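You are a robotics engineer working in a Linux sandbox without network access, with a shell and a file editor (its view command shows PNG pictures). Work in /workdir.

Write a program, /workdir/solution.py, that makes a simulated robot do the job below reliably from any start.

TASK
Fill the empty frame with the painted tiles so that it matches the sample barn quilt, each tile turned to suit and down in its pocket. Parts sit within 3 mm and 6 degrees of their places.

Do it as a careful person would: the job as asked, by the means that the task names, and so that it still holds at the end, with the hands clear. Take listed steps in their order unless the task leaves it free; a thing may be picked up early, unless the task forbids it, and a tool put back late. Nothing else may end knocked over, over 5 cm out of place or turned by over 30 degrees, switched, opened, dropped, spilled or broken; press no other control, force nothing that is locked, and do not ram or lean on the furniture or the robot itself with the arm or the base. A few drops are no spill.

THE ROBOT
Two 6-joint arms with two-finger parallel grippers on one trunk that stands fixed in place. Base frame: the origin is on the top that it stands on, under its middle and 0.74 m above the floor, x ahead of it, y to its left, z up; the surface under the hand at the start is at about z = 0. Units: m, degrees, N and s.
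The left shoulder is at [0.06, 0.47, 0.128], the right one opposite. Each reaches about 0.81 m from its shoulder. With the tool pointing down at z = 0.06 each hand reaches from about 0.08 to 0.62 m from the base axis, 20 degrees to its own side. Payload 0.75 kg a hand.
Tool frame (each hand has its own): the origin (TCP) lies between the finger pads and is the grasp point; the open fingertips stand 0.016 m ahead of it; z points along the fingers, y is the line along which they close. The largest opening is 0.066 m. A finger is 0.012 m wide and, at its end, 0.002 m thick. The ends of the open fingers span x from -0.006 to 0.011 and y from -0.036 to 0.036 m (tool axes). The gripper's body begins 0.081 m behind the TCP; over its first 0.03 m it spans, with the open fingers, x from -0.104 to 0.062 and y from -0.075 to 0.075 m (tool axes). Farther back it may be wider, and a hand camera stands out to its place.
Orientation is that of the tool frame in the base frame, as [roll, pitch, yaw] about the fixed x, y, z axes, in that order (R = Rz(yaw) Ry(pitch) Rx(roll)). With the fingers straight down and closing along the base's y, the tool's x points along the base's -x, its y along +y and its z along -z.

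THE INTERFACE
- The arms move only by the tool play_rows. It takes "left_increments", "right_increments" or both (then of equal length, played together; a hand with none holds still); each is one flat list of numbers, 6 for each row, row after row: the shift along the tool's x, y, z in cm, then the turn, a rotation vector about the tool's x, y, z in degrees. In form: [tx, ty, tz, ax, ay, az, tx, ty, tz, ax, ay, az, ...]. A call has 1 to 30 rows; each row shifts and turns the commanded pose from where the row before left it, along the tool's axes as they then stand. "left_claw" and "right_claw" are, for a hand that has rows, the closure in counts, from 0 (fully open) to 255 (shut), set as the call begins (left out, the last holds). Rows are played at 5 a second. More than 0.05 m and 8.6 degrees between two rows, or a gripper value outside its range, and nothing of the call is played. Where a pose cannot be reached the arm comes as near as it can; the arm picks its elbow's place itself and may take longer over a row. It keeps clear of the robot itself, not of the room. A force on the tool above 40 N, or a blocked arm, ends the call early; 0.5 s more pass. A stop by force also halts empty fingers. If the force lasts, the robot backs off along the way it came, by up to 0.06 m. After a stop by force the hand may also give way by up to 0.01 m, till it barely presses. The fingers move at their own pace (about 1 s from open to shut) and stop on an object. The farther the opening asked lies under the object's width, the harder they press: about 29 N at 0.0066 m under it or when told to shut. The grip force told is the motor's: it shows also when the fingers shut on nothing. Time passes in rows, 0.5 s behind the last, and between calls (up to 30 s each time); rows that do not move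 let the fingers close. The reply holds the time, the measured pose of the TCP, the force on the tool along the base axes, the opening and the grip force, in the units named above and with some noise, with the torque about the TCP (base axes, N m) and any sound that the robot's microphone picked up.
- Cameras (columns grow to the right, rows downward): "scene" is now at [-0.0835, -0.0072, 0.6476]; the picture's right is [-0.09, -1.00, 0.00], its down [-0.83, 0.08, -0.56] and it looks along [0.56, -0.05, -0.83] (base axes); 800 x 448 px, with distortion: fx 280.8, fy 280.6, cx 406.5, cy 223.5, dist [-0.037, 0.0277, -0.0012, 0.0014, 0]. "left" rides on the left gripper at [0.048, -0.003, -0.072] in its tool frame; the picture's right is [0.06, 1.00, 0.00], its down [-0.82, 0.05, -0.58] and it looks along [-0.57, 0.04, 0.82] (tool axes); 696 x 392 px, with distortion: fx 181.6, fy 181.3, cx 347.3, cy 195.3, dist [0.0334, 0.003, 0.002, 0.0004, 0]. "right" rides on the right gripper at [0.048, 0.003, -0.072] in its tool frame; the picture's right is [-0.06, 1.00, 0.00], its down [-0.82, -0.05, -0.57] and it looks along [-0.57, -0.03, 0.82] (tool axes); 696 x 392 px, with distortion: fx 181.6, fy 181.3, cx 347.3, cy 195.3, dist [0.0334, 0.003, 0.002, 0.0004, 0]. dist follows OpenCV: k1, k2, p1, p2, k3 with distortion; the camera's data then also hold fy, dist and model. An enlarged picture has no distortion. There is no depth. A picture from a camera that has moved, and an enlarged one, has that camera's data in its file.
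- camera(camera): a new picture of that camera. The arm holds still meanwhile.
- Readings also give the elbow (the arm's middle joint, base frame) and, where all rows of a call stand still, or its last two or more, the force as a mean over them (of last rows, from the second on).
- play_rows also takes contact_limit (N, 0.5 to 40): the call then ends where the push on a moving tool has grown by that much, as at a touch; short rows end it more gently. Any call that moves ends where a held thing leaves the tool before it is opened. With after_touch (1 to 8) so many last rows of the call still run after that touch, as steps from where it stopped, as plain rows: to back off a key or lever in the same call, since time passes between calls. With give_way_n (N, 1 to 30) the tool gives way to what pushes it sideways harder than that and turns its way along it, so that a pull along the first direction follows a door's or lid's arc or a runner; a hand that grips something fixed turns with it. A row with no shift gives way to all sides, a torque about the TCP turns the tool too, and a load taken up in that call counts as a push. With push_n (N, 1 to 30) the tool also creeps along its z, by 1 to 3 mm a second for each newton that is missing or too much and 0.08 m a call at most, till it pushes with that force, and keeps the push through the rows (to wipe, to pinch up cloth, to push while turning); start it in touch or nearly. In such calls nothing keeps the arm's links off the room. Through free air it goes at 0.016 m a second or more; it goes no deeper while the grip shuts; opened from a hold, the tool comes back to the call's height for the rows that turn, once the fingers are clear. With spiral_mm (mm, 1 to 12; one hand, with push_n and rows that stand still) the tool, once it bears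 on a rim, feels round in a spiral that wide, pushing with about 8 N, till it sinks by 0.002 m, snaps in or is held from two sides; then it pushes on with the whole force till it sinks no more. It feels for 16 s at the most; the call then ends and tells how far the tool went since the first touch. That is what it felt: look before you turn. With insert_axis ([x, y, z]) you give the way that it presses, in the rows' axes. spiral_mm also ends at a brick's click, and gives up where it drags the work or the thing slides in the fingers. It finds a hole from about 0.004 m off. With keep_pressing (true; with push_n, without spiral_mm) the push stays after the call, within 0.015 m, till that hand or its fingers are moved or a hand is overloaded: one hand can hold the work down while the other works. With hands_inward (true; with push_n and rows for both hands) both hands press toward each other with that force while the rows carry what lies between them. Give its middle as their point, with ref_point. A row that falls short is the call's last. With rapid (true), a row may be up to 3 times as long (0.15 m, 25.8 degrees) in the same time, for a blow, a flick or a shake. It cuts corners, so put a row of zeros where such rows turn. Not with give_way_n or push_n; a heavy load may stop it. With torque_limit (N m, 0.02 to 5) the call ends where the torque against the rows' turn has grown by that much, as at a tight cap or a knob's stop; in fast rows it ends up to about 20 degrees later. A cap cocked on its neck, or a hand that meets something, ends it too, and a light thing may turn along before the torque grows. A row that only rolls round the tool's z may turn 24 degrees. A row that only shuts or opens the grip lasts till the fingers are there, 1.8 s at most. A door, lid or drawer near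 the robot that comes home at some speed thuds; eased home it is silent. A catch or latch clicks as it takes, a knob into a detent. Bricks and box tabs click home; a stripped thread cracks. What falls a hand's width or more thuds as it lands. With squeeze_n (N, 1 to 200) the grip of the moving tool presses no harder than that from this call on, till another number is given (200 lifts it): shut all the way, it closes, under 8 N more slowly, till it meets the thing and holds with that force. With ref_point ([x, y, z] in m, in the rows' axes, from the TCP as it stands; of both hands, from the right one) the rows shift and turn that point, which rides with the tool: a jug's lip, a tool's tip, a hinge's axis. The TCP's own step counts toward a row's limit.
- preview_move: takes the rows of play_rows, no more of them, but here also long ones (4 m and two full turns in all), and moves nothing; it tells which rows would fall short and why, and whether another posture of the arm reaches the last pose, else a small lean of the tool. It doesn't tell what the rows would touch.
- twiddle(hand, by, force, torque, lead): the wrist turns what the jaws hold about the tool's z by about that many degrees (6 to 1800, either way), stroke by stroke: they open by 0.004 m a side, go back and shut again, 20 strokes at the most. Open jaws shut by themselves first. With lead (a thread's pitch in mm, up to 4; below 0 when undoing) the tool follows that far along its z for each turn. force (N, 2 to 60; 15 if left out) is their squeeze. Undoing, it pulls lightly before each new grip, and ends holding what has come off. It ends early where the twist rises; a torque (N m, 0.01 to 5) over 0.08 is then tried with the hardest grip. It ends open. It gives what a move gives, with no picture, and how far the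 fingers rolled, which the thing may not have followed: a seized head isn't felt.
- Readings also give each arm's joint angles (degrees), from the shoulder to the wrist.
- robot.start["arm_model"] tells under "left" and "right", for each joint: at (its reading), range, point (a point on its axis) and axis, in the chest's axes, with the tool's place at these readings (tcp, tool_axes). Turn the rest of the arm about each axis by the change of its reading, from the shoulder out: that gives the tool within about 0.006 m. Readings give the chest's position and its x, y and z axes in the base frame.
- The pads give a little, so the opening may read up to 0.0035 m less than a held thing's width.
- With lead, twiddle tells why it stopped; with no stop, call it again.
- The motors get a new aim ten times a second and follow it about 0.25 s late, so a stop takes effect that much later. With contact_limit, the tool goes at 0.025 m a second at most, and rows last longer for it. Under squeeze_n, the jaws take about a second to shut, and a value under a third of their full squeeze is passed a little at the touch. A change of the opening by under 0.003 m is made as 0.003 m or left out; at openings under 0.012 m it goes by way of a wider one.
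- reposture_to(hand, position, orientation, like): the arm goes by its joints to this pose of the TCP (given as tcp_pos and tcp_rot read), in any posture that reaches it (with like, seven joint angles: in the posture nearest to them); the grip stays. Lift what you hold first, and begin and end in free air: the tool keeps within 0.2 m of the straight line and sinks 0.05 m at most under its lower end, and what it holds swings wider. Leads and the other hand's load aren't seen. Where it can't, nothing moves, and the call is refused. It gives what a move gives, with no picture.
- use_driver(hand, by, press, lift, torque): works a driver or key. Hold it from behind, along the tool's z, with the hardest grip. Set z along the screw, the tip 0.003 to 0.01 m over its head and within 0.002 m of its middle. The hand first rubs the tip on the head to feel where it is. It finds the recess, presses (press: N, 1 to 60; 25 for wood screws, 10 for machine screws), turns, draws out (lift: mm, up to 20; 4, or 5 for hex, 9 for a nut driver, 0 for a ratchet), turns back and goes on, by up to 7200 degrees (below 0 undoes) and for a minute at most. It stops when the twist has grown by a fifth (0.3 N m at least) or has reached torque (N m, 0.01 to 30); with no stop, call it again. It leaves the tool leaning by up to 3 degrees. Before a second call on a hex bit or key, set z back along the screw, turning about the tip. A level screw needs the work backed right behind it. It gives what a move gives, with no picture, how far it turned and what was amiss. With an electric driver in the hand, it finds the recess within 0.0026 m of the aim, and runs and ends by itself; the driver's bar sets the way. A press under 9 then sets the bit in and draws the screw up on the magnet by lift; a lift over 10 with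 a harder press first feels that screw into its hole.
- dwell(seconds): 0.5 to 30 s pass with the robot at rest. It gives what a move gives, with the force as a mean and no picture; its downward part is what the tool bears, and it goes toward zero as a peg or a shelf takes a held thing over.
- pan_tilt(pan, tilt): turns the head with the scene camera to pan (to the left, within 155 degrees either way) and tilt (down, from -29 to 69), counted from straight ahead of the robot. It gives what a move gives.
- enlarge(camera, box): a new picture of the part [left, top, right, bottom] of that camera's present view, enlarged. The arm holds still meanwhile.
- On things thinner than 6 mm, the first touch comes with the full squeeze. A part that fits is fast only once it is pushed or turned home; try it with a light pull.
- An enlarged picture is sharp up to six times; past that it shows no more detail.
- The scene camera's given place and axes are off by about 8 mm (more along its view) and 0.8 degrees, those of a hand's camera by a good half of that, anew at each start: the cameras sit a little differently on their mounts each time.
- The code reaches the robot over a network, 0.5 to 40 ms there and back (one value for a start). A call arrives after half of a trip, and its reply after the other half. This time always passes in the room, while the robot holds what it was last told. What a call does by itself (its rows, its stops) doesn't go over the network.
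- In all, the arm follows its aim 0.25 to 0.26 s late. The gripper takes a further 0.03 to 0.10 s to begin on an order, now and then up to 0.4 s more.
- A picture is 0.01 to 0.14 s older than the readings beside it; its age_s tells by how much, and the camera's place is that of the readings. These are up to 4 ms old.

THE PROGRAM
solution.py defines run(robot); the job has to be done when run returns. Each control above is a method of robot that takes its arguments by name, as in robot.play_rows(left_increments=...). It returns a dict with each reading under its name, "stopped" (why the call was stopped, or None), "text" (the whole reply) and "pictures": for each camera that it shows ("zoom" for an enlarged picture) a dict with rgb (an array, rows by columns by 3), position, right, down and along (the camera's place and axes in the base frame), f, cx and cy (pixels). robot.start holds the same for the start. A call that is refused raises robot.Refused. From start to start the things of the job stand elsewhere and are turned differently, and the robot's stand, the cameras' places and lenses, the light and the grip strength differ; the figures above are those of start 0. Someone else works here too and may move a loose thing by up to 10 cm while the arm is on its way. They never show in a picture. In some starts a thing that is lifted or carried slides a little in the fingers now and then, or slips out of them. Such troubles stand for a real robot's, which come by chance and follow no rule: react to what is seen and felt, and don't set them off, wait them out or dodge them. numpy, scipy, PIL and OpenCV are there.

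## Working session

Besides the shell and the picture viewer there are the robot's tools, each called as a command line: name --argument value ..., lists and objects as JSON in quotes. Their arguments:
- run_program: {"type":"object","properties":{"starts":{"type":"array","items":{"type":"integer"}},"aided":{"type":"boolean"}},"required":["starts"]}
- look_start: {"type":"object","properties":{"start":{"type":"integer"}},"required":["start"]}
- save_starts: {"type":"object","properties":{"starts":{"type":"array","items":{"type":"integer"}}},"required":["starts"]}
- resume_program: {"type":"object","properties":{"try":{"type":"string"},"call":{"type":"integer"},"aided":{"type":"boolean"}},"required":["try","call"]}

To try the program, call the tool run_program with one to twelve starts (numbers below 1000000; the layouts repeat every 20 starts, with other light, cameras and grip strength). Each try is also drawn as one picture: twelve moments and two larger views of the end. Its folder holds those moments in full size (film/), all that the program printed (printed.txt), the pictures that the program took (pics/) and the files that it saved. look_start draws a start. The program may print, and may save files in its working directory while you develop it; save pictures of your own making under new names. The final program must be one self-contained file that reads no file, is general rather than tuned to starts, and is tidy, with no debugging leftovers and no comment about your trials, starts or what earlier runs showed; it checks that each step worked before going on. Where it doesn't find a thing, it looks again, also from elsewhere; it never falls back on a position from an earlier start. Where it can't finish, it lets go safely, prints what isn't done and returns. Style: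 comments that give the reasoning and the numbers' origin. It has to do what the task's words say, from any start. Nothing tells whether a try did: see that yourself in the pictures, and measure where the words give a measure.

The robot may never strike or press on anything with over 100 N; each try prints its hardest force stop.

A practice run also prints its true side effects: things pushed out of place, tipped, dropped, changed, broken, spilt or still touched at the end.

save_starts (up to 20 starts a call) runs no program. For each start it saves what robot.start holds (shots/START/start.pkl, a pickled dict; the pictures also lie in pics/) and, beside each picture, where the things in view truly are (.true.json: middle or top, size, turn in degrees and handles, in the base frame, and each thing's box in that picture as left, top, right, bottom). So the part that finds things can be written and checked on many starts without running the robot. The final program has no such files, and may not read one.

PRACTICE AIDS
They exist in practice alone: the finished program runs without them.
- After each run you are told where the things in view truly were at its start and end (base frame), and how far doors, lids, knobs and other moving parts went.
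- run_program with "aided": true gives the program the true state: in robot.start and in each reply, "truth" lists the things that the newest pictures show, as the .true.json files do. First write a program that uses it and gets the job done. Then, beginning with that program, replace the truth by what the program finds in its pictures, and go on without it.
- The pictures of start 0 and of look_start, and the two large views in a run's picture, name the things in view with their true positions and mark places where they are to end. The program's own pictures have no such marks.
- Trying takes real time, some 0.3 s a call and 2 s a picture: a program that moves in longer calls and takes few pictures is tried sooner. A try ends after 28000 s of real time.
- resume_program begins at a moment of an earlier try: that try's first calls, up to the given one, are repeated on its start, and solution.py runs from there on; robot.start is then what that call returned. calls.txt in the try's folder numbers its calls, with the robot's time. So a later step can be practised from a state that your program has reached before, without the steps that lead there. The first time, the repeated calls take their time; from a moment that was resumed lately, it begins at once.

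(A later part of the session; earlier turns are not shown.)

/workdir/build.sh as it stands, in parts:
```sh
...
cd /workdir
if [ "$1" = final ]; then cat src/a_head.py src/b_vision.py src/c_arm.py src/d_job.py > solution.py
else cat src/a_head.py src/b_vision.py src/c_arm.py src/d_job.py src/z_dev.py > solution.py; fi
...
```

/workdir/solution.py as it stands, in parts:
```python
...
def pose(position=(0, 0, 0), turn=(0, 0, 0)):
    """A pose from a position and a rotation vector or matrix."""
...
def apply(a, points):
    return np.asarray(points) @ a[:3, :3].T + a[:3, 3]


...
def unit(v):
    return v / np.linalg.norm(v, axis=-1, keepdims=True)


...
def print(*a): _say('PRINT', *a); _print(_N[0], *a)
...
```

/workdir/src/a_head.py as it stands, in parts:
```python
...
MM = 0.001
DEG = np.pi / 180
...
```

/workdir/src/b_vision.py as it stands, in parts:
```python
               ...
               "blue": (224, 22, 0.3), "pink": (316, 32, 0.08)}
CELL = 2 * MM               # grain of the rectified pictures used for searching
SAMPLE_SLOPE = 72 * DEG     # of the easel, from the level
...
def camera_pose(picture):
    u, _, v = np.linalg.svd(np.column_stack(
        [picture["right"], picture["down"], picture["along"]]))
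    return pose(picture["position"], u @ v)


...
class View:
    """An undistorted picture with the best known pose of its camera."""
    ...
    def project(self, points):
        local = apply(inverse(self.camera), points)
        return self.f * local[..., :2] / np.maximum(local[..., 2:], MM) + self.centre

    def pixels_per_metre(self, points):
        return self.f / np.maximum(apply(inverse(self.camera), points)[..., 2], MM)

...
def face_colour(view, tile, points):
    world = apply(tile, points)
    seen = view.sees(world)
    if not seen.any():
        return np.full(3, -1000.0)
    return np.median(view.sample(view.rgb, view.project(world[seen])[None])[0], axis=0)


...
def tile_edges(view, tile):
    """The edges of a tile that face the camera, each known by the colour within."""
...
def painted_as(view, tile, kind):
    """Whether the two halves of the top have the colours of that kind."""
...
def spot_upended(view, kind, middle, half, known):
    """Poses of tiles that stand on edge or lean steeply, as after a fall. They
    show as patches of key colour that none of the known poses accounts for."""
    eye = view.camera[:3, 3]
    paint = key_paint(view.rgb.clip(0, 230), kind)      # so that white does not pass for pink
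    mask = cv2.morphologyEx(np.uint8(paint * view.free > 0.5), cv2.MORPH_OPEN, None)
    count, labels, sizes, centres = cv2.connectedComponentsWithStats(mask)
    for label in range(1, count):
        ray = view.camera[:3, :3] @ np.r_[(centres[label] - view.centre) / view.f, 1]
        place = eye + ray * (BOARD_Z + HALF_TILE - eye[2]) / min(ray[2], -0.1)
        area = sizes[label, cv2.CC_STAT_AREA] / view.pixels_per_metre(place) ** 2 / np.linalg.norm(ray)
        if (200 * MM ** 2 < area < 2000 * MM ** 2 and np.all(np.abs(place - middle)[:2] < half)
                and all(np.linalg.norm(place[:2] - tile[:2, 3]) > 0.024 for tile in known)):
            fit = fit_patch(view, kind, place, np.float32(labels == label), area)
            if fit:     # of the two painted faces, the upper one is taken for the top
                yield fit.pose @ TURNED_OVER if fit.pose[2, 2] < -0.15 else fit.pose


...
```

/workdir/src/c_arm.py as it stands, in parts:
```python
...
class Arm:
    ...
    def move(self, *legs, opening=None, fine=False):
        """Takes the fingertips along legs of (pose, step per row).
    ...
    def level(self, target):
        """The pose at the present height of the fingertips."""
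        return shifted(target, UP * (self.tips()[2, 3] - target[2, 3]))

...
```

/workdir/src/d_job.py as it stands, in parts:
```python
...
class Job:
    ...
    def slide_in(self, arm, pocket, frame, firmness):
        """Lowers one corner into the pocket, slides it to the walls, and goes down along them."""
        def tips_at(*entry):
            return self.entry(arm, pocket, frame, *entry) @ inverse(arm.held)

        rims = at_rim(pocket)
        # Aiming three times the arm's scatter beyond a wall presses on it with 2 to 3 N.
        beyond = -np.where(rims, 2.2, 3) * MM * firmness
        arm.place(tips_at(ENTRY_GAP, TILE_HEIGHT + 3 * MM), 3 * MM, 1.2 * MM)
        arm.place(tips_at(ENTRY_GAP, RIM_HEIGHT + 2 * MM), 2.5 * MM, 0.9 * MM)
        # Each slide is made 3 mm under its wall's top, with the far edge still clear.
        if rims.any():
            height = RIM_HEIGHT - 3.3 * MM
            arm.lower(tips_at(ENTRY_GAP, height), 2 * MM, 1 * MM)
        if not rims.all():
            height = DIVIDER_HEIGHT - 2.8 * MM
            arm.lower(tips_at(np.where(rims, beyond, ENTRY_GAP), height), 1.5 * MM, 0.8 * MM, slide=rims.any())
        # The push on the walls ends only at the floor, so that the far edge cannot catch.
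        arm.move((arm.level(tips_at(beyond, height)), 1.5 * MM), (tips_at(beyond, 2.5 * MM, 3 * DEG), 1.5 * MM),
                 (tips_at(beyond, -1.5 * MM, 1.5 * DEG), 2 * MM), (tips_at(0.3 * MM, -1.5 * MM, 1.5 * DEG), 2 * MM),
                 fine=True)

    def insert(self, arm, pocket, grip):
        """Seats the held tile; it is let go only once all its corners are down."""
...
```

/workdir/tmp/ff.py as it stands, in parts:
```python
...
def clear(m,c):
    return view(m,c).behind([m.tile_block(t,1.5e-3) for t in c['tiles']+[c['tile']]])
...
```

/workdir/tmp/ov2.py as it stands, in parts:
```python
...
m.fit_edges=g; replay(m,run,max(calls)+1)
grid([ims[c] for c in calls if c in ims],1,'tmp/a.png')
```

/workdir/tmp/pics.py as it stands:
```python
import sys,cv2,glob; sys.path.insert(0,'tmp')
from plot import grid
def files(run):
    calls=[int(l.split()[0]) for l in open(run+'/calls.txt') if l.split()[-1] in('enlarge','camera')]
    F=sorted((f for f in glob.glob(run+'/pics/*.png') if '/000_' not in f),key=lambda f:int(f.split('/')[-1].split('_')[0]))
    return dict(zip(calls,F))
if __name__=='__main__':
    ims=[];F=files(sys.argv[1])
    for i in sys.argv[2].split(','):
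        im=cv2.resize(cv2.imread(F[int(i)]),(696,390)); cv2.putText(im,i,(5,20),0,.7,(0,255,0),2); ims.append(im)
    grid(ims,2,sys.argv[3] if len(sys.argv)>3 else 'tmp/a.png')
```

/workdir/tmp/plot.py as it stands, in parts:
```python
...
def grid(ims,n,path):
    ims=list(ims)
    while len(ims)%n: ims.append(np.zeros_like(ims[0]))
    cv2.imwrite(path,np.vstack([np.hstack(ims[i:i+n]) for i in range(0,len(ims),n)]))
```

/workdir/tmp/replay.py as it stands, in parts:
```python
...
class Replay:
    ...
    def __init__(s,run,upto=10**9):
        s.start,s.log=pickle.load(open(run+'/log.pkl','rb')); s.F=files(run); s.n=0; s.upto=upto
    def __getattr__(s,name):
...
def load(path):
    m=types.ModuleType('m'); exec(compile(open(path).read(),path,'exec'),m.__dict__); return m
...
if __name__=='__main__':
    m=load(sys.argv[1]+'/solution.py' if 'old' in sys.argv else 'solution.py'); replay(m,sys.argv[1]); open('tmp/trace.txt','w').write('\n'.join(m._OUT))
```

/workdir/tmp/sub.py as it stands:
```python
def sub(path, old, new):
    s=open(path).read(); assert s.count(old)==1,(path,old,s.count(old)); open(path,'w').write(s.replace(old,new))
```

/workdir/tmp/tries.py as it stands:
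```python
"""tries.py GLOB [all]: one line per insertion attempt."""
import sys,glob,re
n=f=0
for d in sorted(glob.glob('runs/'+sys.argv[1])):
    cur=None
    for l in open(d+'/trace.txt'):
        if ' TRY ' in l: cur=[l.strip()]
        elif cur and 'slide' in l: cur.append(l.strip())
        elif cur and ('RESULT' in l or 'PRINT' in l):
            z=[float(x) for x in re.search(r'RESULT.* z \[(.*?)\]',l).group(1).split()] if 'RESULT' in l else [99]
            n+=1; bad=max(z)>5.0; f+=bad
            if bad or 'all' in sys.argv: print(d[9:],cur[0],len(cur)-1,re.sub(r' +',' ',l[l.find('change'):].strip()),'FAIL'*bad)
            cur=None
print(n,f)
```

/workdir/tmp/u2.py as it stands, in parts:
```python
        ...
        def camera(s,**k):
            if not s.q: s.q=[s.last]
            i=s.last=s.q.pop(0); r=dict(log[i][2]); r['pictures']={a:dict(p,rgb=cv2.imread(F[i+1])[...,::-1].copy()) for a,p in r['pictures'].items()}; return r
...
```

```bash
cd /workdir; OMP_NUM_THREADS=1 python tmp/tries.py '016_*' | cut -c1-200 | sed 's/change//; s/RESULT//' | head -100
```

```text
start57 77 TRY (0, 1) right close x el 77 tilt 16 1 7  [-0.4 0.1 -0.9 0.9 4.7 -0.4]  gap [0.2 0.4] far [0.8 0.7] z [5.8 6. 3.9 4.1] yaw 0.1 FAIL
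start57 87 TRY (0, 1) right close x el 73 tilt 12 1.5 7  [ 0.1 -0. -0.2 -0.2 0.4 -0. ]  gap [-0. 1.9] far [ 1. -0.8] z [3.8 4.6 4.9 5.8] yaw 0.0 FAIL
start57 195 TRY (1, 1) right close x el 85 tilt 9 1 6  [-0.1 0. 0. -0.1 1.2 0.2]  gap [1. 1.6] far [-0. -0.3] z [0.5 2.3 3.4 5.2] yaw -0.2 FAIL
start57 281 TRY (1, 2) right close x el 94 tilt 9 1 4  [ 0. 0. -0. -0.5 3.5 -0.1]  gap [1.3 1.7] far [-0.1 -0.4] z [0.6 2.5 4.9 6.9] yaw 0.1 FAIL
start57 359 TRY (2, 0) left close x el 71 tilt 7 1 7  [ 0.2 0. -0.2 0. -1.7 0.1]  gap [0.9 1.5] far [ 0.4 -0.7] z [5.9 7.4 6.9 8.5] yaw -0.4 FAIL
start57 369 TRY (2, 0) left close x el 70 tilt 4 1.5 8  [ 0. 0. 0. 0.4 2.9 -0.2]  gap [0.5 1.8] far [ 0.7 -0.6] z [1.4 3.3 5.6 7.5] yaw -0.1 FAIL
start57 380 TRY (2, 0) left close x el 72 tilt 5 1 8  [ 0.1 -0.1 -0.2 -0. -1. 0.1]  gap [ 0.6 -0.6] far [0.5 1.6] z [3.2 4.8 4.2 5.8] yaw -0.1 FAIL
start57 418 TRY (2, 1) left close y el 56 tilt 8 1 6  [ 0.1 0. -0.1 0.1 -0.7 0.1]  gap [0.5 0.9] far [0.8 0.1] z [3.4 5.2 5.5 7.4] yaw -0.2 FAIL
start57 427 TRY (2, 1) left close y el 49 tilt 4 1.5 5  [-0. -0.1 0.1 0.2 -0.2 -0. ]  gap [-0.3 -0.5] far [1.3 1.6] z [1.6 3.4 3.7 5.4] yaw 0.1 FAIL
start57 584 TRY (3, 1) left close y el 63 tilt 7 1 6  [-0. -0. -0.1 0. 0.3 -0.1]  gap [1. 1.2] far [ 0.2 -0.3] z [4.4 5.5 6.3 7.4] yaw -0.2 FAIL
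start57 593 TRY (3, 1) left close y el 58 tilt 3 1.5 6  [-0.1 -0. -0.2 -0.3 1.8 -0.1]  gap [0.5 1.8] far [ 0.4 -0.6] z [7.3 7.6 9.7 9.9] yaw 0.2 FAIL
start57 602 TRY (3, 1) left close y el 60 tilt 4 1 6  [ 0.1 -0. -0.1 -0.5 -0.9 0.4]  gap [1. 1.1] far [ 0.1 -0. ] z [2.8 4.6 4.3 6.2] yaw -0.1 FAIL
start58 249 TRY (1, 1) left close x el 80 tilt 9 1 7  [ 0. -0. 0.1 -0.2 -1.3 -0.1]  gap [0.4 0.7] far [0.7 0.5] z [2.7 4.4 5.7 7.4] yaw 0.0 FAIL
start58 259 TRY (1, 1) left close x el 74 tilt 4 1.5 4  [ 0.2 -0. 2.8 0.3 -4.2 0.1]  gap [0.5 1.4] far [ 0.8 -0.1] z [0.2 1.7 5.4 6.9] yaw -0.2 FAIL
start58 266 TRY (1, 1) left close x el 73 tilt 3 1 4  [ 0.3 0. -0.3 -0.3 -2. -0.1]  gap [1.1 0.6] far [0. 0.6] z [1.3 3. 4.6 6.4] yaw 0.0 FAIL
start58 300 TRY (1, 2) left close x el 78 tilt 17 1 4  [-0.1 -0. -0.2 -0. 2.4 -0.1]  gap [-0.3 0.9] far [1.3 0.2] z [6.1 7.7 6.6 8.2] yaw 0.1 FAIL
start58 307 TRY (1, 2) left close x el 74 tilt 13 1.5 5  [-0.2 -0. 0.1 -0.3 2.1 -0. ]  gap [0.1 1.5] far [ 0.9 -0.3] z [ 7.5 9.5 8.6 10.6] yaw 0.2 FAIL
start58 315 TRY (1, 2) left close x el 78 tilt 17 1 7  [-0. 0.1 0.1 0.2 0.4 -0.2]  gap [0.4 1.7] far [ 0.7 -0.6] z [ 7. 8.5 8.9 10.5] yaw -0.1 FAIL
start58 325 TRY (1, 2) left close x el 80 tilt 19 2 5  [-0.3 0.1 0. 0.3 2.2 -0.4]  gap [-0.1 1.5] far [ 1.1 -0.4] z [ 8.5 10.4 9.8 11.7] yaw 0.2 FAIL
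start58 394 TRY (2, 0) left close y el 98 tilt 7 1 6  [-0. -0. 0.1 -0.8 3.4 -0.1]  gap [0.8 0.8] far [0.5 0.3] z [1.3 5.1 3.7 7.5] yaw -0.1 FAIL
start58 430 TRY (2, 1) left close x el 87 tilt 9 1 8  [ 0.1 -0. 0.2 -0.4 -4.3 -0.1]  gap [0.9 1.8] far [ 0.2 -0.3] z [0.8 2.5 5.8 7.5] yaw 0.1 FAIL
start58 441 TRY (2, 1) left close x el 83 tilt 4 1.5 5  [ 0.1 -0. 0.4 -0. -7.2 0. ]  gap [1. 2.5] far [ 0.3 -0.8] z [-0. 1.5 7.2 8.8] yaw -0.2 FAIL
start58 449 TRY (2, 1) left close x el 78 tilt 2 1 4  [-0.2 -0. -0. 0.7 2. 0.4]  gap [0.8 0.5] far [0.7 0. ] z [5.4 6.3 6.2 7.2] yaw -0.7 FAIL
start58 456 TRY (2, 1) left close x el 71 tilt 8 2 4  [ 0.1 -0. 0.3 -0.3 -8. -0.1]  gap [1.4 4.2] far [-0.1 -2.2] z [-0.5 1.6 7.9 10. ] yaw -0.0 FAIL
start58 485 TRY (2, 1) right close x el 54 tilt 8 1 4  [ 0.2 -0.1 -0.5 0.1 -0.3 0.1]  gap [1.2 1.3] far [ 0.1 -0.4] z [3.3 4.7 5.5 6.9] yaw 0.3 FAIL
start58 492 TRY (2, 1) right close x el 46 tilt 5 1.5 4  [ 0.2 -0. -0.5 0.3 -0.1 -0. ]  gap [1.6 3.2] far [-0.4 -2.2] z [ 5.7 7.5 8.5 10.2] yaw 0.2 FAIL
start58 499 TRY (2, 1) right close x el 45 tilt 5 1 4  [ 0.1 -0.1 -0.4 0.2 -0.1 0.1]  gap [1.2 1.7] far [-0.1 -0.7] z [2.7 4.2 4.7 6.2] yaw 0.1 FAIL
start58 517 TRY (2, 2) left close y el 78 tilt 9 1 5  [-0.1 -0. 0.1 -1.2 5.5 -0.1]  gap [0.4 0.6] far [1.1 0.6] z [1.2 6.3 4.1 9.2] yaw -0.1 FAIL
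start58 525 TRY (2, 2) left close y el 73 tilt 5 1.5 4  [ 0.2 -0. -0.9 1.4 -3.2 -0.1]  gap [-1.7 1.1] far [ 2.7 -0.1] z [7.5 6.9 9.1 8.6] yaw -0.0 FAIL
start58 532 TRY (2, 2) left close y el 70 tilt 2 1 4  [-0.1 0. 0.1 -1.2 6.9 -0. ]  gap [2.7 2. ] far [-1.1 -0.4] z [ 1.2 7.4 4.4 10.5] yaw 0.3 FAIL
start58 539 TRY (2, 2) left close y el 73 tilt 4 2 5  [-0.3 -0. -0.2 -1.7 12.7 0.5]  gap [4.6 3. ] far [-1.3 -1.5] z [ 1.3 11.9 5.5 16.1] yaw -0.5 FAIL
start58 606 TRY (2, 2) right close x el 70 tilt 9 1 4  [-0.1 -0.1 -0.5 -0.4 3.7 0.3]  gap [1.4 2.1] far [-0.4 -1. ] z [7.1 8.3 6.7 7.9] yaw -0.1 FAIL
start58 613 TRY (2, 2) right close x el 65 tilt 4 1.5 4  [ 0.1 0.1 -0.4 0.2 -0.6 -0.2]  gap [1.4 4.2] far [-0.1 -3.1] z [ 6.4 8.3 9.6 11.5] yaw 0.2 FAIL
start58 620 TRY (2, 2) right close x el 71 tilt 9 1 5  [ 0.2 -0. -0.1 0.5 -2.7 0.1]  gap [1.5 2.8] far [-0.4 -1.4] z [0.9 2.6 4.9 6.6] yaw -0.1 FAIL
start58 688 TRY (3, 1) left close y el 91 tilt 7 1 6  [-0. -0.2 -1.1 -1.6 1.8 -0. ]  gap [ 1.1 -0.1] far [-0.3 1.3] z [5.9 6.2 6.9 7.1] yaw 0.2 FAIL
start58 697 TRY (3, 1) left close y el 88 tilt 3 1.5 7  [-0.1 -0. 0.1 -0.2 -0. -0.1]  gap [0.4 0.7] far [0.6 0.5] z [1.8 3.3 3.8 5.3] yaw 0.1 FAIL
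start59 134 TRY (1, 0) left close y el 67 tilt 16 1 5  [ 0.3 -0. -0.4 -0.3 0.1 0.1]  gap [1. 0.8] far [0.2 0.1] z [3.4 4.9 5. 6.5] yaw -0.2 FAIL
start59 185 TRY (1, 1) right close x el 82 tilt 9 1 4  [-0. -0. -0. -0.1 1.8 0.1]  gap [-0. 1.6] far [ 1.2 -0.5] z [1.8 3.6 5.1 6.9] yaw 0.1 FAIL
start59 272 TRY (1, 2) right close y el 92 tilt 9 1 4  [ 0. -0.1 -0.1 -0.4 -0.1 -0.2]  gap [-0.9 0.6] far [2. 0.4] z [1.9 3.5 3.6 5.1] yaw 0.0 FAIL
start59 311 TRY (2, 0) left close y el 68 tilt 7 1 7  [ 0. 0. -0.1 0.1 0.3 0. ]  gap [ 0. -0.2] far [1.1 1.2] z [2.2 3.7 3.7 5.2] yaw -0.0 FAIL
start59 331 TRY (2, 1) left close x el 71 tilt 17 1 4  [-0. -0. -0. 0.1 -0.1 0.1]  gap [0.8 2. ] far [ 0.2 -0.9] z [4.2 5.8 6.2 7.8] yaw 0.1 FAIL
start59 338 TRY (2, 1) left close x el 65 tilt 12 1.5 4  [ 0.2 -0. -0.2 -0.3 -2.6 -0. ]  gap [1.1 2.1] far [ 0.1 -1.1] z [ 7.8 9.4 8.6 10.2] yaw -0.1 FAIL
start59 345 TRY (2, 1) left close x el 65 tilt 13 1 4  [ 0.1 -0.1 -0.2 0.3 -0.8 0.2]  gap [-0. -0.2] far [1.2 1.2] z [4.3 6. 5.5 7.2] yaw -0.1 FAIL
start59 352 TRY (2, 1) left close x el 68 tilt 13 2 4  [ 0.2 -0. -0.2 0.5 -1.1 0.4]  gap [1.2 1.9] far [ 0.1 -1.1] z [ 7.8 10.2 9.8 12.2] yaw -0.3 FAIL
start59 518 TRY (3, 1) left close y el 61 tilt 7 1 5  [ 0.1 -0.1 -0.5 0.3 -0.1 0.1]  gap [0.5 1.1] far [ 0.7 -0.1] z [2.1 3.5 4.2 5.6] yaw -0.2 FAIL
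start59 550 TRY (3, 2) right close x el 102 tilt 6 1 5  [ 0. 0. -0.1 -0.1 0.1 -0.1]  gap [ 0.7 -0.5] far [0.2 1.7] z [1.9 3.3 3.8 5.3] yaw -0.2 FAIL
start60 217 TRY (1, 1) left close y el 53 tilt 17 1 5  [ 0.2 -0. -0.2 -0.2 -0.3 -0.1]  gap [0.8 0.8] far [0. 0.4] z [4.6 6.1 6.4 8. ] yaw 0.3 FAIL
start60 225 TRY (1, 1) left close y el 45 tilt 13 1.5 5  [ 0.2 -0. -0.4 -0.1 0.2 -0.1]  gap [ 0.1 -0.5] far [0.8 1.7] z [3.4 4.6 5.5 6.8] yaw 0.2 FAIL
start60 233 TRY (1, 1) left close y el 47 tilt 13 1 6  [ 0.1 0. -0.2 0.2 0.2 0.1]  gap [1.1 2.6] far [ 0. -1.5] z [6. 7.4 8.5 9.9] yaw -0.1 FAIL
start60 242 TRY (1, 1) left close y el 46 tilt 13 2 6  [-0.1 0.1 -0.1 0.1 0.9 0.1]  gap [1.8 2. ] far [-0.6 -1. ] z [ 6.8 8. 9.5 10.7] yaw -0.2 FAIL
start60 338 TRY (1, 1) right close y el 86 tilt 17 1 5  [-0. 0.1 -0.3 0.4 1.4 -0.1]  gap [1.6 1.3] far [-0.6 -0.3] z [4.4 5.1 6.2 6.8] yaw -0.0 FAIL
start60 346 TRY (1, 1) right close y el 81 tilt 13 1.5 7  [-0.1 -0. -0.5 0.3 2.8 -0.1]  gap [0.7 1.7] far [ 0.5 -0.8] z [7.4 7.4 9.6 9.7] yaw 0.2 FAIL
start60 356 TRY (1, 1) right close y el 83 tilt 15 1 5  [ 0. 0. -0.2 -0.1 0.2 0.1]  gap [0.8 0. ] far [0.3 1.1] z [2.1 3.4 4. 5.3] yaw -0.0 FAIL
start60 373 TRY (1, 2) right close x el 93 tilt 9 1 6  [-0. -0. -0. -0.4 0.7 -0.2]  gap [ 0.6 -0.1] far [0.6 1.2] z [1.3 3.3 3.7 5.7] yaw 0.1 FAIL
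start60 407 TRY (1, 3) right close y el 98 tilt 7 1 7  [ 0. 0. -0.2 -0.3 0.1 -0.2]  gap [0.9 1.3] far [ 0.3 -0.3] z [1.6 3.2 3.6 5.2] yaw 0.2 FAIL
start60 428 TRY (2, 0) left close y el 67 tilt 7 1 8  [-0. -0. -0. -0.1 0.4 -0.1]  gap [-0.2 2.3] far [ 1.3 -1.2] z [2.7 4.5 4.8 6.6] yaw -0.0 FAIL
start60 466 TRY (2, 1) left close y el 54 tilt 9 1 4  [ 0. 0. -0.1 -0. 0.1 0. ]  gap [1.2 0.6] far [0. 0.3] z [3.7 5.1 5.8 7.1] yaw -0.3 FAIL
start60 473 TRY (2, 1) left close y el 47 tilt 4 1.5 5  [ 0. 0.1 0.2 1.1 -2.4 0. ]  gap [1.2 1.1] far [ 0.2 -0.1] z [1.7 4.9 4.7 7.8] yaw -0.2 FAIL
start60 493 TRY (2, 2) right close x el 97 tilt 9 1 7  [ 0.2 0.1 -0. 0.7 -2. 0.1]  gap [0.8 2.8] far [ 0. -1.2] z [1. 3. 4.4 6.4] yaw -0.4 FAIL
start60 550 TRY (3, 0) left close x el 74 tilt 4 1 6  [-0. 0. -0.1 0.4 3.6 0.1]  gap [0.8 2.6] far [ 0.5 -1.5] z [1.1 2.8 5.6 7.2] yaw -0.3 FAIL
start60 559 TRY (3, 0) left close x el 74 tilt 3 1.5 4  [-0.1 0. -0.1 0.2 2. 0.3]  gap [1.1 2.4] far [ 0.3 -1.5] z [2.6 4.2 6.2 7.8] yaw -0.4 FAIL
start60 597 TRY (3, 1) left close y el 60 tilt 7 1 7  [ 0. 0. -0.1 -0.3 -0. -0. ]  gap [0.1 1.1] far [ 1.1 -0. ] z [2.2 3.5 4.2 5.6] yaw -0.1 FAIL
start61 307 TRY (1, 3) right close y el 72 tilt 6 1 7  [-0. 0. -0.3 0.3 1.2 0. ]  gap [0.5 1.3] far [ 0.4 -0.1] z [3.6 4.3 5.2 5.9] yaw -0.1 FAIL
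start61 317 TRY (1, 3) right close y el 70 tilt 4 1.5 5  [-0. 0. -0.3 0.1 2. 0. ]  gap [0.6 2. ] far [ 0.6 -1.1] z [3.9 4.3 6.1 6.4] yaw 0.2 FAIL
start61 379 TRY (2, 1) left close x el 88 tilt 9 1 4  [-0. 0. 0. 0.4 1.3 0. ]  gap [0.9 1.3] far [ 0.1 -0. ] z [0.6 2.3 3.4 5.1] yaw 0.2 FAIL
start61 412 TRY (2, 2) left close y el 75 tilt 9 1 5  [-0. -0. 0.1 -0.1 0.5 0. ]  gap [-0.3 1.2] far [ 1.4 -0.2] z [2. 3.8 4.1 5.9] yaw -0.1 FAIL
start61 432 TRY (2, 3) right close x el 80 tilt 6 1 8  [-0.1 -0.1 -0.3 -0.2 2. 0.1]  gap [0.4 1.5] far [ 0.7 -0.6] z [5.5 6.8 6.1 7.5] yaw 0.1 FAIL
start61 443 TRY (2, 3) right close x el 78 tilt 4 1.5 7  [ 0. -0. -0.1 0.1 -0.2 0.1]  gap [0.5 3.9] far [ 0.5 -2.6] z [5.3 7.1 7.8 9.6] yaw -0.2 FAIL
start61 453 TRY (2, 3) right close x el 81 tilt 6 1 7  [ 0. -0.1 -0.1 0.1 0.4 0.1]  gap [1. 3.4] far [ 0.1 -2.3] z [4.5 6.3 6.4 8.2] yaw 0.1 FAIL
start61 463 TRY (2, 3) right close x el 81 tilt 6 2 7  [-0.2 -0. -0.2 -0.3 2.9 0.1]  gap [-3.5 3.7] far [ 4.5 -2.7] z [6.7 8.1 7.3 8.7] yaw -0.1 FAIL
start61 496 TRY (2, 3) right close y el 84 tilt 7 1 8  [ 0. 0. -0. 0.1 -0.2 -0. ]  gap [0.3 1.1] far [ 0.8 -0.1] z [3.4 4.9 5.3 6.8] yaw 0.1 FAIL
start61 507 TRY (2, 3) right close y el 82 tilt 4 1.5 7  [ 0.1 0. -0.1 0.1 -0.2 -0. ]  gap [-0.6 0. ] far [1.8 1. ] z [2.4 3.8 4.4 5.8] yaw 0.1 FAIL
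start61 651 TRY (3, 2) left close x el 76 tilt 7 1 8  [ 0. -0. 0.1 -0.2 -1.2 -0.1]  gap [1.4 1.9] far [-0.3 -0.7] z [1.5 3. 4.4 6. ] yaw -0.0 FAIL
start61 673 TRY (3, 3) right close y el 87 tilt 4 1 4  [-0. -0. 0. 0. -0.1 0. ]  gap [0.5 1.5] far [ 0.6 -0.5] z [3.2 4.7 5.2 6.6] yaw 0.1 FAIL
start62 198 TRY (1, 0) left close y el 60 tilt 7 1 6  [-0.1 0. -0. 0.2 0.1 0. ]  gap [-0.1 0.2] far [1.1 0.9] z [2.3 3.6 4.2 5.4] yaw 0.1 FAIL
start62 217 TRY (1, 1) left close x el 61 tilt 17 1 5  [ 0.1 -0. -0.1 -0.3 -0.6 -0.1]  gap [0.5 1. ] far [0.6 0.1] z [3.4 5. 5.7 7.3] yaw -0.0 FAIL
start62 225 TRY (1, 1) left close x el 53 tilt 13 1.5 5  [ 0.3 0. 0. 0. -5.2 -0.1]  gap [1.1 3.3] far [ 0.1 -1.7] z [1.7 3.4 7.5 9.2] yaw 0.0 FAIL
start62 302 TRY (1, 2) right close x el 96 tilt 9 1 5  [ 0.3 -0. -0.3 0.3 -3.9 0.1]  gap [1. 1.4] far [ 0.1 -0.5] z [5. 6.7 4.4 6.1] yaw 0.1 FAIL
start62 310 TRY (1, 2) right close x el 91 tilt 4 1.5 4  [-0.1 -0. 0.1 -0.6 4.3 -0.2]  gap [1.7 3.2] far [-0.4 -1.7] z [ 2.3 4.7 7.7 10.2] yaw 0.1 FAIL
start62 317 TRY (1, 2) right close x el 95 tilt 8 1 4  [ 0.2 -0. -0.3 0.3 -3.7 -0.1]  gap [1.1 0.7] far [-0.2 0.3] z [5.9 7.6 5.3 7. ] yaw -0.1 FAIL
start62 324 TRY (1, 2) right close x el 90 tilt 3 2 5  [ 0.3 -0.1 -0.3 0. -4.1 0.3]  gap [-0.2 0.3] far [1. 1.] z [4.9 7.1 4.7 6.8] yaw -0.5 FAIL
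start62 372 TRY (1, 3) right close y el 100 tilt 7 1 6  [ 0.1 0. -0.2 -0.4 0.6 -0.1]  gap [0.1 0.7] far [1.1 0.2] z [2.8 3.8 4.8 5.8] yaw 0.2 FAIL
start62 391 TRY (2, 0) left close y el 69 tilt 7 1 10  [ 0.3 0. -0.3 0.2 -4.5 -0.1]  gap [-2.8 1.8] far [ 4.1 -1. ] z [7.8 6.2 9.6 8. ] yaw -0.3 FAIL
start62 404 TRY (2, 0) left close y el 66 tilt 3 1.5 6  [ 0.1 -0. -0.1 -0. -0.1 -0. ]  gap [-0.4 3.1] far [ 1.4 -2. ] z [ 6.1 7.7 8.5 10.1] yaw 0.0 FAIL
start62 413 TRY (2, 0) left close y el 71 tilt 7 1 6  [ 0.2 0. -0.1 -0.1 -2.3 -0.1]  gap [0.2 2.2] far [ 0.9 -1.3] z [5.8 5.8 7.9 7.9] yaw -0.2 FAIL
start62 422 TRY (2, 0) left close y el 70 tilt 7 2 5  [ 0.1 0. -0. -0. -0.5 0. ]  gap [0.2 3.5] far [ 1.1 -2.6] z [ 6.6 8.1 9.3 10.8] yaw -0.3 FAIL
start62 503 TRY (2, 1) left close x el 73 tilt 17 1 4  [ 0.3 -0. -0.3 0. -1. 0. ]  gap [0.8 3.2] far [ 0. -1.8] z [ 7.2 8.9 9.1 10.8] yaw 0.3 FAIL
start62 510 TRY (2, 1) left close x el 69 tilt 13 1.5 4  [ 0.1 0. -0. -0.4 -1.6 0.1]  gap [0.7 1.5] far [ 0.4 -0.4] z [ 7.3 8.9 8.8 10.4] yaw 0.0 FAIL
start62 517 TRY (2, 1) left close x el 70 tilt 14 1 6  [ 0. 0. -0.1 0. 0.4 -0.1]  gap [-0.2 1. ] far [ 1.3 -0. ] z [3.6 5. 5.9 7.3] yaw -0.1 FAIL
start62 526 TRY (2, 1) left close x el 71 tilt 14 2 5  [-0.1 0.1 0.2 -0.3 -1.8 0.1]  gap [0.6 2.9] far [ 0.6 -2. ] z [ 8.4 10.2 10.4 12.2] yaw -0.2 FAIL
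start62 555 TRY (2, 1) right close x el 88 tilt 8 1 5  [ 0.2 -0. -0. -0.1 -1.4 0.2]  gap [1.2 0.9] far [-0.2 0.3] z [1. 2.5 3.7 5.1] yaw -0.0 FAIL
start62 663 TRY (3, 1) right close y el 93 tilt 7 1 5  [ 0.1 -0. -0.3 0.2 0.2 0. ]  gap [ 0.8 -0.6] far [0.4 1.5] z [2.3 3.6 4. 5.2] yaw 0.2 FAIL
start62 683 TRY (3, 2) left close x el 57 tilt 16 1 6  [ 0.1 0. 0. -0. -1. 0. ]  gap [1.1 2.4] far [ 0.2 -1.5] z [3.9 5.3 6.6 7.9] yaw -0.4 FAIL
start62 692 TRY (3, 2) left close x el 51 tilt 13 1.5 7  [-0.1 0.1 -0.3 0.5 3.7 0.1]  gap [0.3 1.2] far [ 0.8 -0.3] z [7.4 8.5 7.2 8.2] yaw -0.2 FAIL
start62 702 TRY (3, 2) left close x el 50 tilt 13 1 7  [-0.3 -0. -0.2 -0.2 4.5 0.1]  gap [1.2 1.7] far [-0.3 -0.6] z [ 8.9 10.5 8. 9.5] yaw 0.2 FAIL
start62 712 TRY (3, 2) left close x el 59 tilt 17 2 7  [-0.2 0. -0.1 0.6 2.2 -0.1]  gap [-0.1 2.4] far [ 1.2 -1.5] z [10.6 11.8 11.9 13.2] yaw -0.2 FAIL
start62 742 TRY (3, 2) right close x el 105 tilt 7 1 6  [-0. -0. -0. -0.2 0.1 -0.1]  gap [1.5 0.5] far [-0.5 0.7] z [1.4 3.1 3.5 5.3] yaw -0.1 FAIL
start63 44 TRY (0, 0) right close x el 58 tilt 8 1 5  [ 0. -0. -0.2 -0.2 0.2 0. ]  gap [-0.8 -0. ] far [1.8 1.1] z [3.9 4.4 4.6 5.1] yaw -0.1 FAIL
start63 169 TRY (1, 1) left close x el 58 tilt 17 1 4  [ 0. 0. -0.1 -0.1 0.8 -0.1]  gap [1.5 2.9] far [-0.7 -1.6] z [5.9 7.8 7.6 9.5] yaw 0.3 FAIL
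start63 176 TRY (1, 1) left close x el 50 tilt 13 1.5 4  [-0.2 0. 0. -0.1 2.4 -0.1]  gap [-0.3 1.4] far [ 1.4 -0.4] z [6.6 8.4 7.4 9.2] yaw 0.0 FAIL
```

```bash
cd /workdir && python - <<'E'
import sys,re; sys.path.insert(0,'tmp')
from sub import sub
sub('src/d_job.py','''        # The push on the walls ends only at the floor, so that the far edge cannot catch.
        arm.move((arm.level(tips_at(beyond, height)), 1.5 * MM), (tips_at(beyond, 2.5 * MM, 3 * DEG), 1.5 * MM),
                 (tips_at(beyond, -1.5 * MM, 1.5 * DEG), 2 * MM), (tips_at(0.3 * MM, -1.5 * MM, 1.5 * DEG), 2 * MM),
                 fine=True)
''','''        # The push on the walls is eased on the way down, or their friction would hold the tile up.
        arm.move((arm.level(tips_at(beyond, height)), 1.5 * MM), (tips_at(beyond, 2.5 * MM, 3 * DEG), 1.5 * MM),
                 (tips_at(0.3 * MM, -1.5 * MM, 1.5 * DEG), 2 * MM), fine=True)
''')
E
./build.sh; for s in 65 67; do grep "survey\|UPENDED" runs/016_start$s/trace.txt | cut -c1-130 | head -16;  done; awk '$1>=746 && $1<=779' runs/016_start65/calls.txt | grep "enlarge" | awk '{printf $1","}'; echo;  awk '$1>=917 && $1<=950' runs/016_start67/calls.txt | grep "enlarge" | awk '{printf $1","}'; echo; grep -h "PICK.*tilt [4-9][0-9]" runs/016_*/trace.txt | cut -c1-80 | awk '{print $(NF-4),$(NF-2)}' | sort | uniq -c
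```

```text
37 survey 0 16 p409,372,26/1 b355,175,25/1 p335,313,25/1 t180,202,25/15 p475,129,26/1 b176,307,21/12 r512,280,23/1 t260,196,23/1 b
84 UPENDED teal [ 326. -376.   34.]
117 survey 2 13 b176,307,21/12 p409,372,26/1 b355,175,25/1 p335,313,25/1 t179,202,25/15 p475,129,26/1 t260,196,23/1 r265,-351,23/1
147 UPENDED red [ 261. -349.   33.]
180 survey 3 12 b176,307,21/13 p409,372,26/1 b355,175,25/1 p335,313,25/1 t179,202,25/15 p475,129,26/1 p179,-186,22/16 t310,-244,24
281 survey 6 9 p298,-58,37/17 b175,307,21/12 b355,175,25/1 p335,313,25/1 p475,129,26/0 t310,-244,23/1 r183,-323,22/18 b374,-179,24
325 survey 6 9 b175,307,22/12 p475,129,26/0 b355,175,25/1 p335,313,25/1 p146,-2,16/2 t310,-244,23/1 r183,-323,22/18 b374,-179,24/1
369 UPENDED blue [ 368. -178.   34.]
402 survey 7 8 b355,175,25/1 p335,314,24/1 p146,-2,16/2 b145,87,18/1 r183,-323,22/18 t310,-244,23/1 r267,-337,29/91 b366,-167,25/9
520 survey 10 5 b146,87,17/2 t310,-244,23/1 r183,-323,22/18 r267,-337,29/91 p256,15,45/73
564 survey 10 5 p148,-2,16/1 b145,87,18/1 t310,-244,23/1 r183,-323,22/18 r267,-337,29/91
709 survey 13 2 b250,-8,33/10 r149,-91,17/1
779 survey 15 0 
810 survey 15 0 
841 survey 15 0 
872 survey 15 0 
52 survey 0 16 p494,306,28/1 p293,329,24/1 p349,189,26/1 t438,92,27/1 t475,-26,27/1 b414,293,24/1 b221,285,25/1 r196,-378,21/2 r47
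80 UPENDED blue [ 320. -393.   34.]
103 survey 1 15 p494,307,28/1 p293,329,24/1 t439,93,25/1 p349,189,26/1 t476,-26,26/1 b414,293,24/1 b221,285,24/1 t253,-424,24/1 r1
146 UPENDED teal [ 251. -422.   34.]
169 survey 2 14 p494,307,28/1 p293,329,24/1 p349,189,25/1 t439,93,25/1 t476,-26,26/1 b414,293,24/1 b221,285,24/1 r196,-378,21/2 r4
239 UPENDED pink [288. 329.  34.]
274 survey 5 10 p494,307,28/1 p349,189,26/1 t476,-26,26/1 b414,293,23/2 b220,284,26/1 r196,-378,21/2 r448,-440,25/1 b198,-209,26/1
355 survey 5 10 p349,191,25/1 t475,-24,26/1 b414,295,23/1 b220,286,25/1 r195,-376,22/2 b198,-207,25/1 r448,-439,25/1 t252,-410,24/
398 survey 5 10 p348,191,26/1 t475,-24,26/1 b414,295,23/1 b220,286,25/1 p360,-228,28/1 r195,-376,22/2 b198,-207,25/1 r448,-439,25/
518 survey 6 9 b415,296,22/2 t475,-24,26/1 r195,-376,22/2 r448,-439,24/1 t250,-407,27/91 p291,-19,51/3 p329,-85,33/1 p331,-42,33/1
568 survey 6 8 b415,296,22/2 t475,-24,26/1 r195,-376,22/2 r448,-439,24/1 t289,4,30/1 p134,2,20/4 p330,-41,35/1 p330,-85,34/1
609 survey 6 9 b415,296,22/2 t475,-24,26/1 r195,-376,22/2 r448,-439,24/1 t251,-407,27/91 b287,3,33/2 p330,-85,32/2 p331,-40,34/1 p
729 survey 11 3 t292,-34,45/1 b414,295,23/2 r448,-439,24/1
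773 survey 11 4 t133,3,23/3 b414,295,22/2 r448,-439,24/1 p286,-39,34/0
881 survey 13 2 r447,-437,25/1 b136,-1,18/2
950 survey 15 0 
746,751,752,753,755,757,759,761,763,765,768,770,772,774,776,778,
917,922,923,924,926,928,930,932,934,936,939,941,943,945,947,949,
      1 74 45
     32 90 60
      2 91 60
```

```bash
cd /workdir && python tmp/pics.py runs/016_start65 753,768,778,770 tmp/m0.png && python tmp/pics.py runs/016_start67 923,926,936,928 tmp/m1.png && python -c "
import cv2,numpy as np
a=cv2.imread('tmp/m0.png');b=cv2.imread('tmp/m1.png');cv2.imwrite('tmp/b.png',np.vstack([a,b]))"
```

```text
(no output)
```

View /workdir/tmp/b.png

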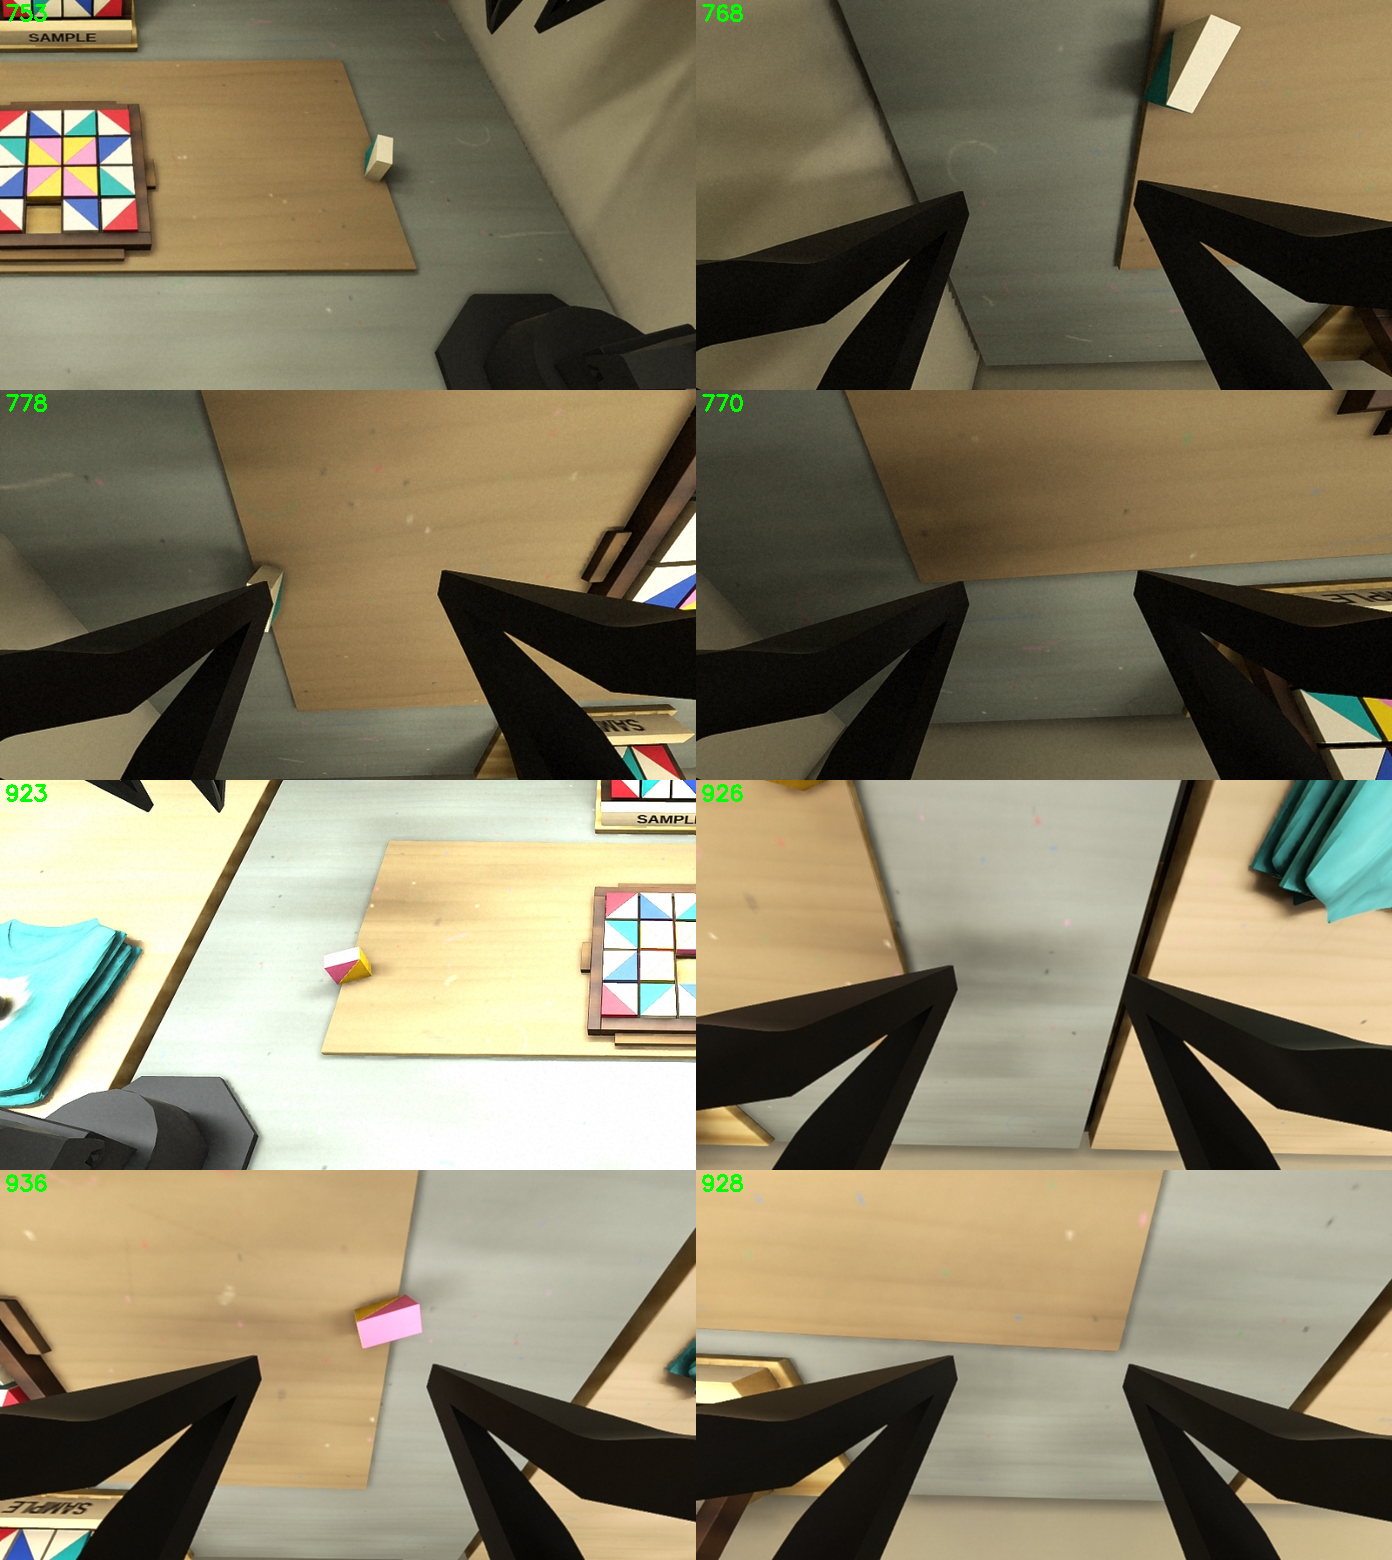

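```bash
cd /workdir && cat > tmp/u1.py <<'E'
"""u1.py RUN:kind:xy:calls ...: upended detector on recorded pictures (stated camera pose)."""
import sys,time,re; sys.path.insert(0,'tmp')
from replay import *
from plot import grid
m=load('solution.py'); ims=[]
fe=m.fit_edges; fits=[]
def g(*a): r=fe(*a); fits.append(r); return r
m.fit_edges=g
fp=m.fit_patch; P=[]
def h(v,k,place,mask,area):
    fits.clear(); r=fp(v,k,place,mask,area); P.append((place,area,r,r or max(fits,key=lambda f:f.count))); return r
m.fit_patch=h
for spec in sys.argv[1:]:
    run,kind,xy,calls=spec.split(':'); run='runs/'+run; xy=np.array(eval(xy))/1000
    start,log=pickle.load(open(run+'/log.pkl','rb')); F=files(run)
    for c in map(int,calls.split(',')):
        p=dict(log[c-1][2]['pictures']['zoom'],rgb=cv2.imread(F[c])[...,::-1].copy()); v=m.View(p,m.camera_pose(p))
        P.clear(); list(m.spot_upended(v,kind,np.r_[xy,0],(0.06,0.06),[]))
        if not P: print(run,c,'no patch')
        for place,area,ok,f in P:
            print(run,c,(place*1000).round(),round(area*1e6),'OK' if ok else '--','share',round(f.share,2),f.count,m.painted_as(v,f.pose,kind),'centre',(m.apply(f.pose,(0,0,-.009))*1000).round(),'normal',f.pose[:3,2].round(2),'facing',round(m.unit(v.camera[:3,3]-f.pose[:3,3])@f.pose[:3,2],2),[m.face_colour(v,f.pose,s*m.HALF_TOP).round() for s in (1,-1)])
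            ctr=v.project(place); r=v.pixels_per_metre(place)*0.05; Z=130/r
            im=cv2.warpAffine(p['rgb'][...,::-1],np.array([[Z,0,130-Z*ctr[0]],[0,Z,130-Z*ctr[1]]]),(260,260),flags=cv2.INTER_CUBIC)
            pts=m.tile_edges(v,f.pose)[0]
            for q in v.project(m.apply(f.pose,pts)): cv2.circle(im,tuple(((q-ctr)*Z+130).round().astype(int)),2,(0,255,0) if ok else (0,0,255),-1)
            cv2.putText(im,'%d %.2f'%(c,f.share),(5,20),0,.6,(0,0,0),2); ims.append(im)
grid(ims,5,'tmp/a.png')
E
sed -i 's/if (200 \* MM \*\* 2 < area/if (60 * MM ** 2 < area/' src/b_vision.py; ./build.sh
OMP_NUM_THREADS=1 python tmp/u1.py 016_start65:teal:328,-366:753,768 016_start67:pink:291,317:923,936 016_start65:red:267,-337:$(grep -B40 "^180 survey" runs/016_start65/trace.txt >/dev/null; awk '$1>=148 && $1<=180' runs/016_start65/calls.txt | grep enlarge | awk '{printf "%s%s",(NR>1?",":""),$1}') 2>&1 | grep -v "no patch"
```

```text
runs/016_start65 753 [ 341. -370.   29.] 91 OK share 0.9 74 True centre [ 332. -377.   34.] normal [ 0.31  0.95 -0.02] facing 0.25 [array([51., 94., 76.], dtype=float32), array([180., 172., 130.], dtype=float32)]
runs/016_start65 768 [ 335. -364.   29.] 174 OK share 0.88 58 True centre [ 328. -354.   35.] normal [-0.36 -0.93 -0.06] facing 0.37 [array([12., 44., 32.], dtype=float32), array([96., 82., 51.], dtype=float32)]
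runs/016_start67 923 [289. 346.  29.] 379 -- share 0.74 61 True centre [282. 334.  22.] normal [ 0.42 -0.16  0.9 ] facing 0.57 [array([202.,  87., 115.], dtype=float32), array([186., 139.,  17.], dtype=float32)]
runs/016_start67 936 [285. 314.  29.] 967 -- share 0.97 64 False centre [287. 312.  29.] normal [0.88 0.37 0.31] facing -0.0 [array([218., 158., 168.], dtype=float32), array([218., 174., 193.], dtype=float32)]
runs/016_start65 154 [ 269. -354.   29.] 1196 OK share 0.94 77 True centre [ 266. -348.   34.] normal [ 0.33  0.94 -0.01] facing 0.25 [array([154.,  41.,  31.], dtype=float32), array([178., 158., 114.], dtype=float32)]
runs/016_start65 177 [ 223. -320.   29.] 713 -- share 0.54 44 False centre [ 223. -322.   34.] normal [0.95 0.17 0.25] facing -0.0 [array([89., 25., 21.], dtype=float32), array([113.,  31.,  29.], dtype=float32)]
runs/016_start65 179 [ 249. -327.   29.] 1065 OK share 0.95 63 True centre [ 251. -324.   29.] normal [0.36 0.93 0.05] facing 0.15 [array([145.,  46.,  35.], dtype=float32), array([170., 150., 112.], dtype=float32)]
```

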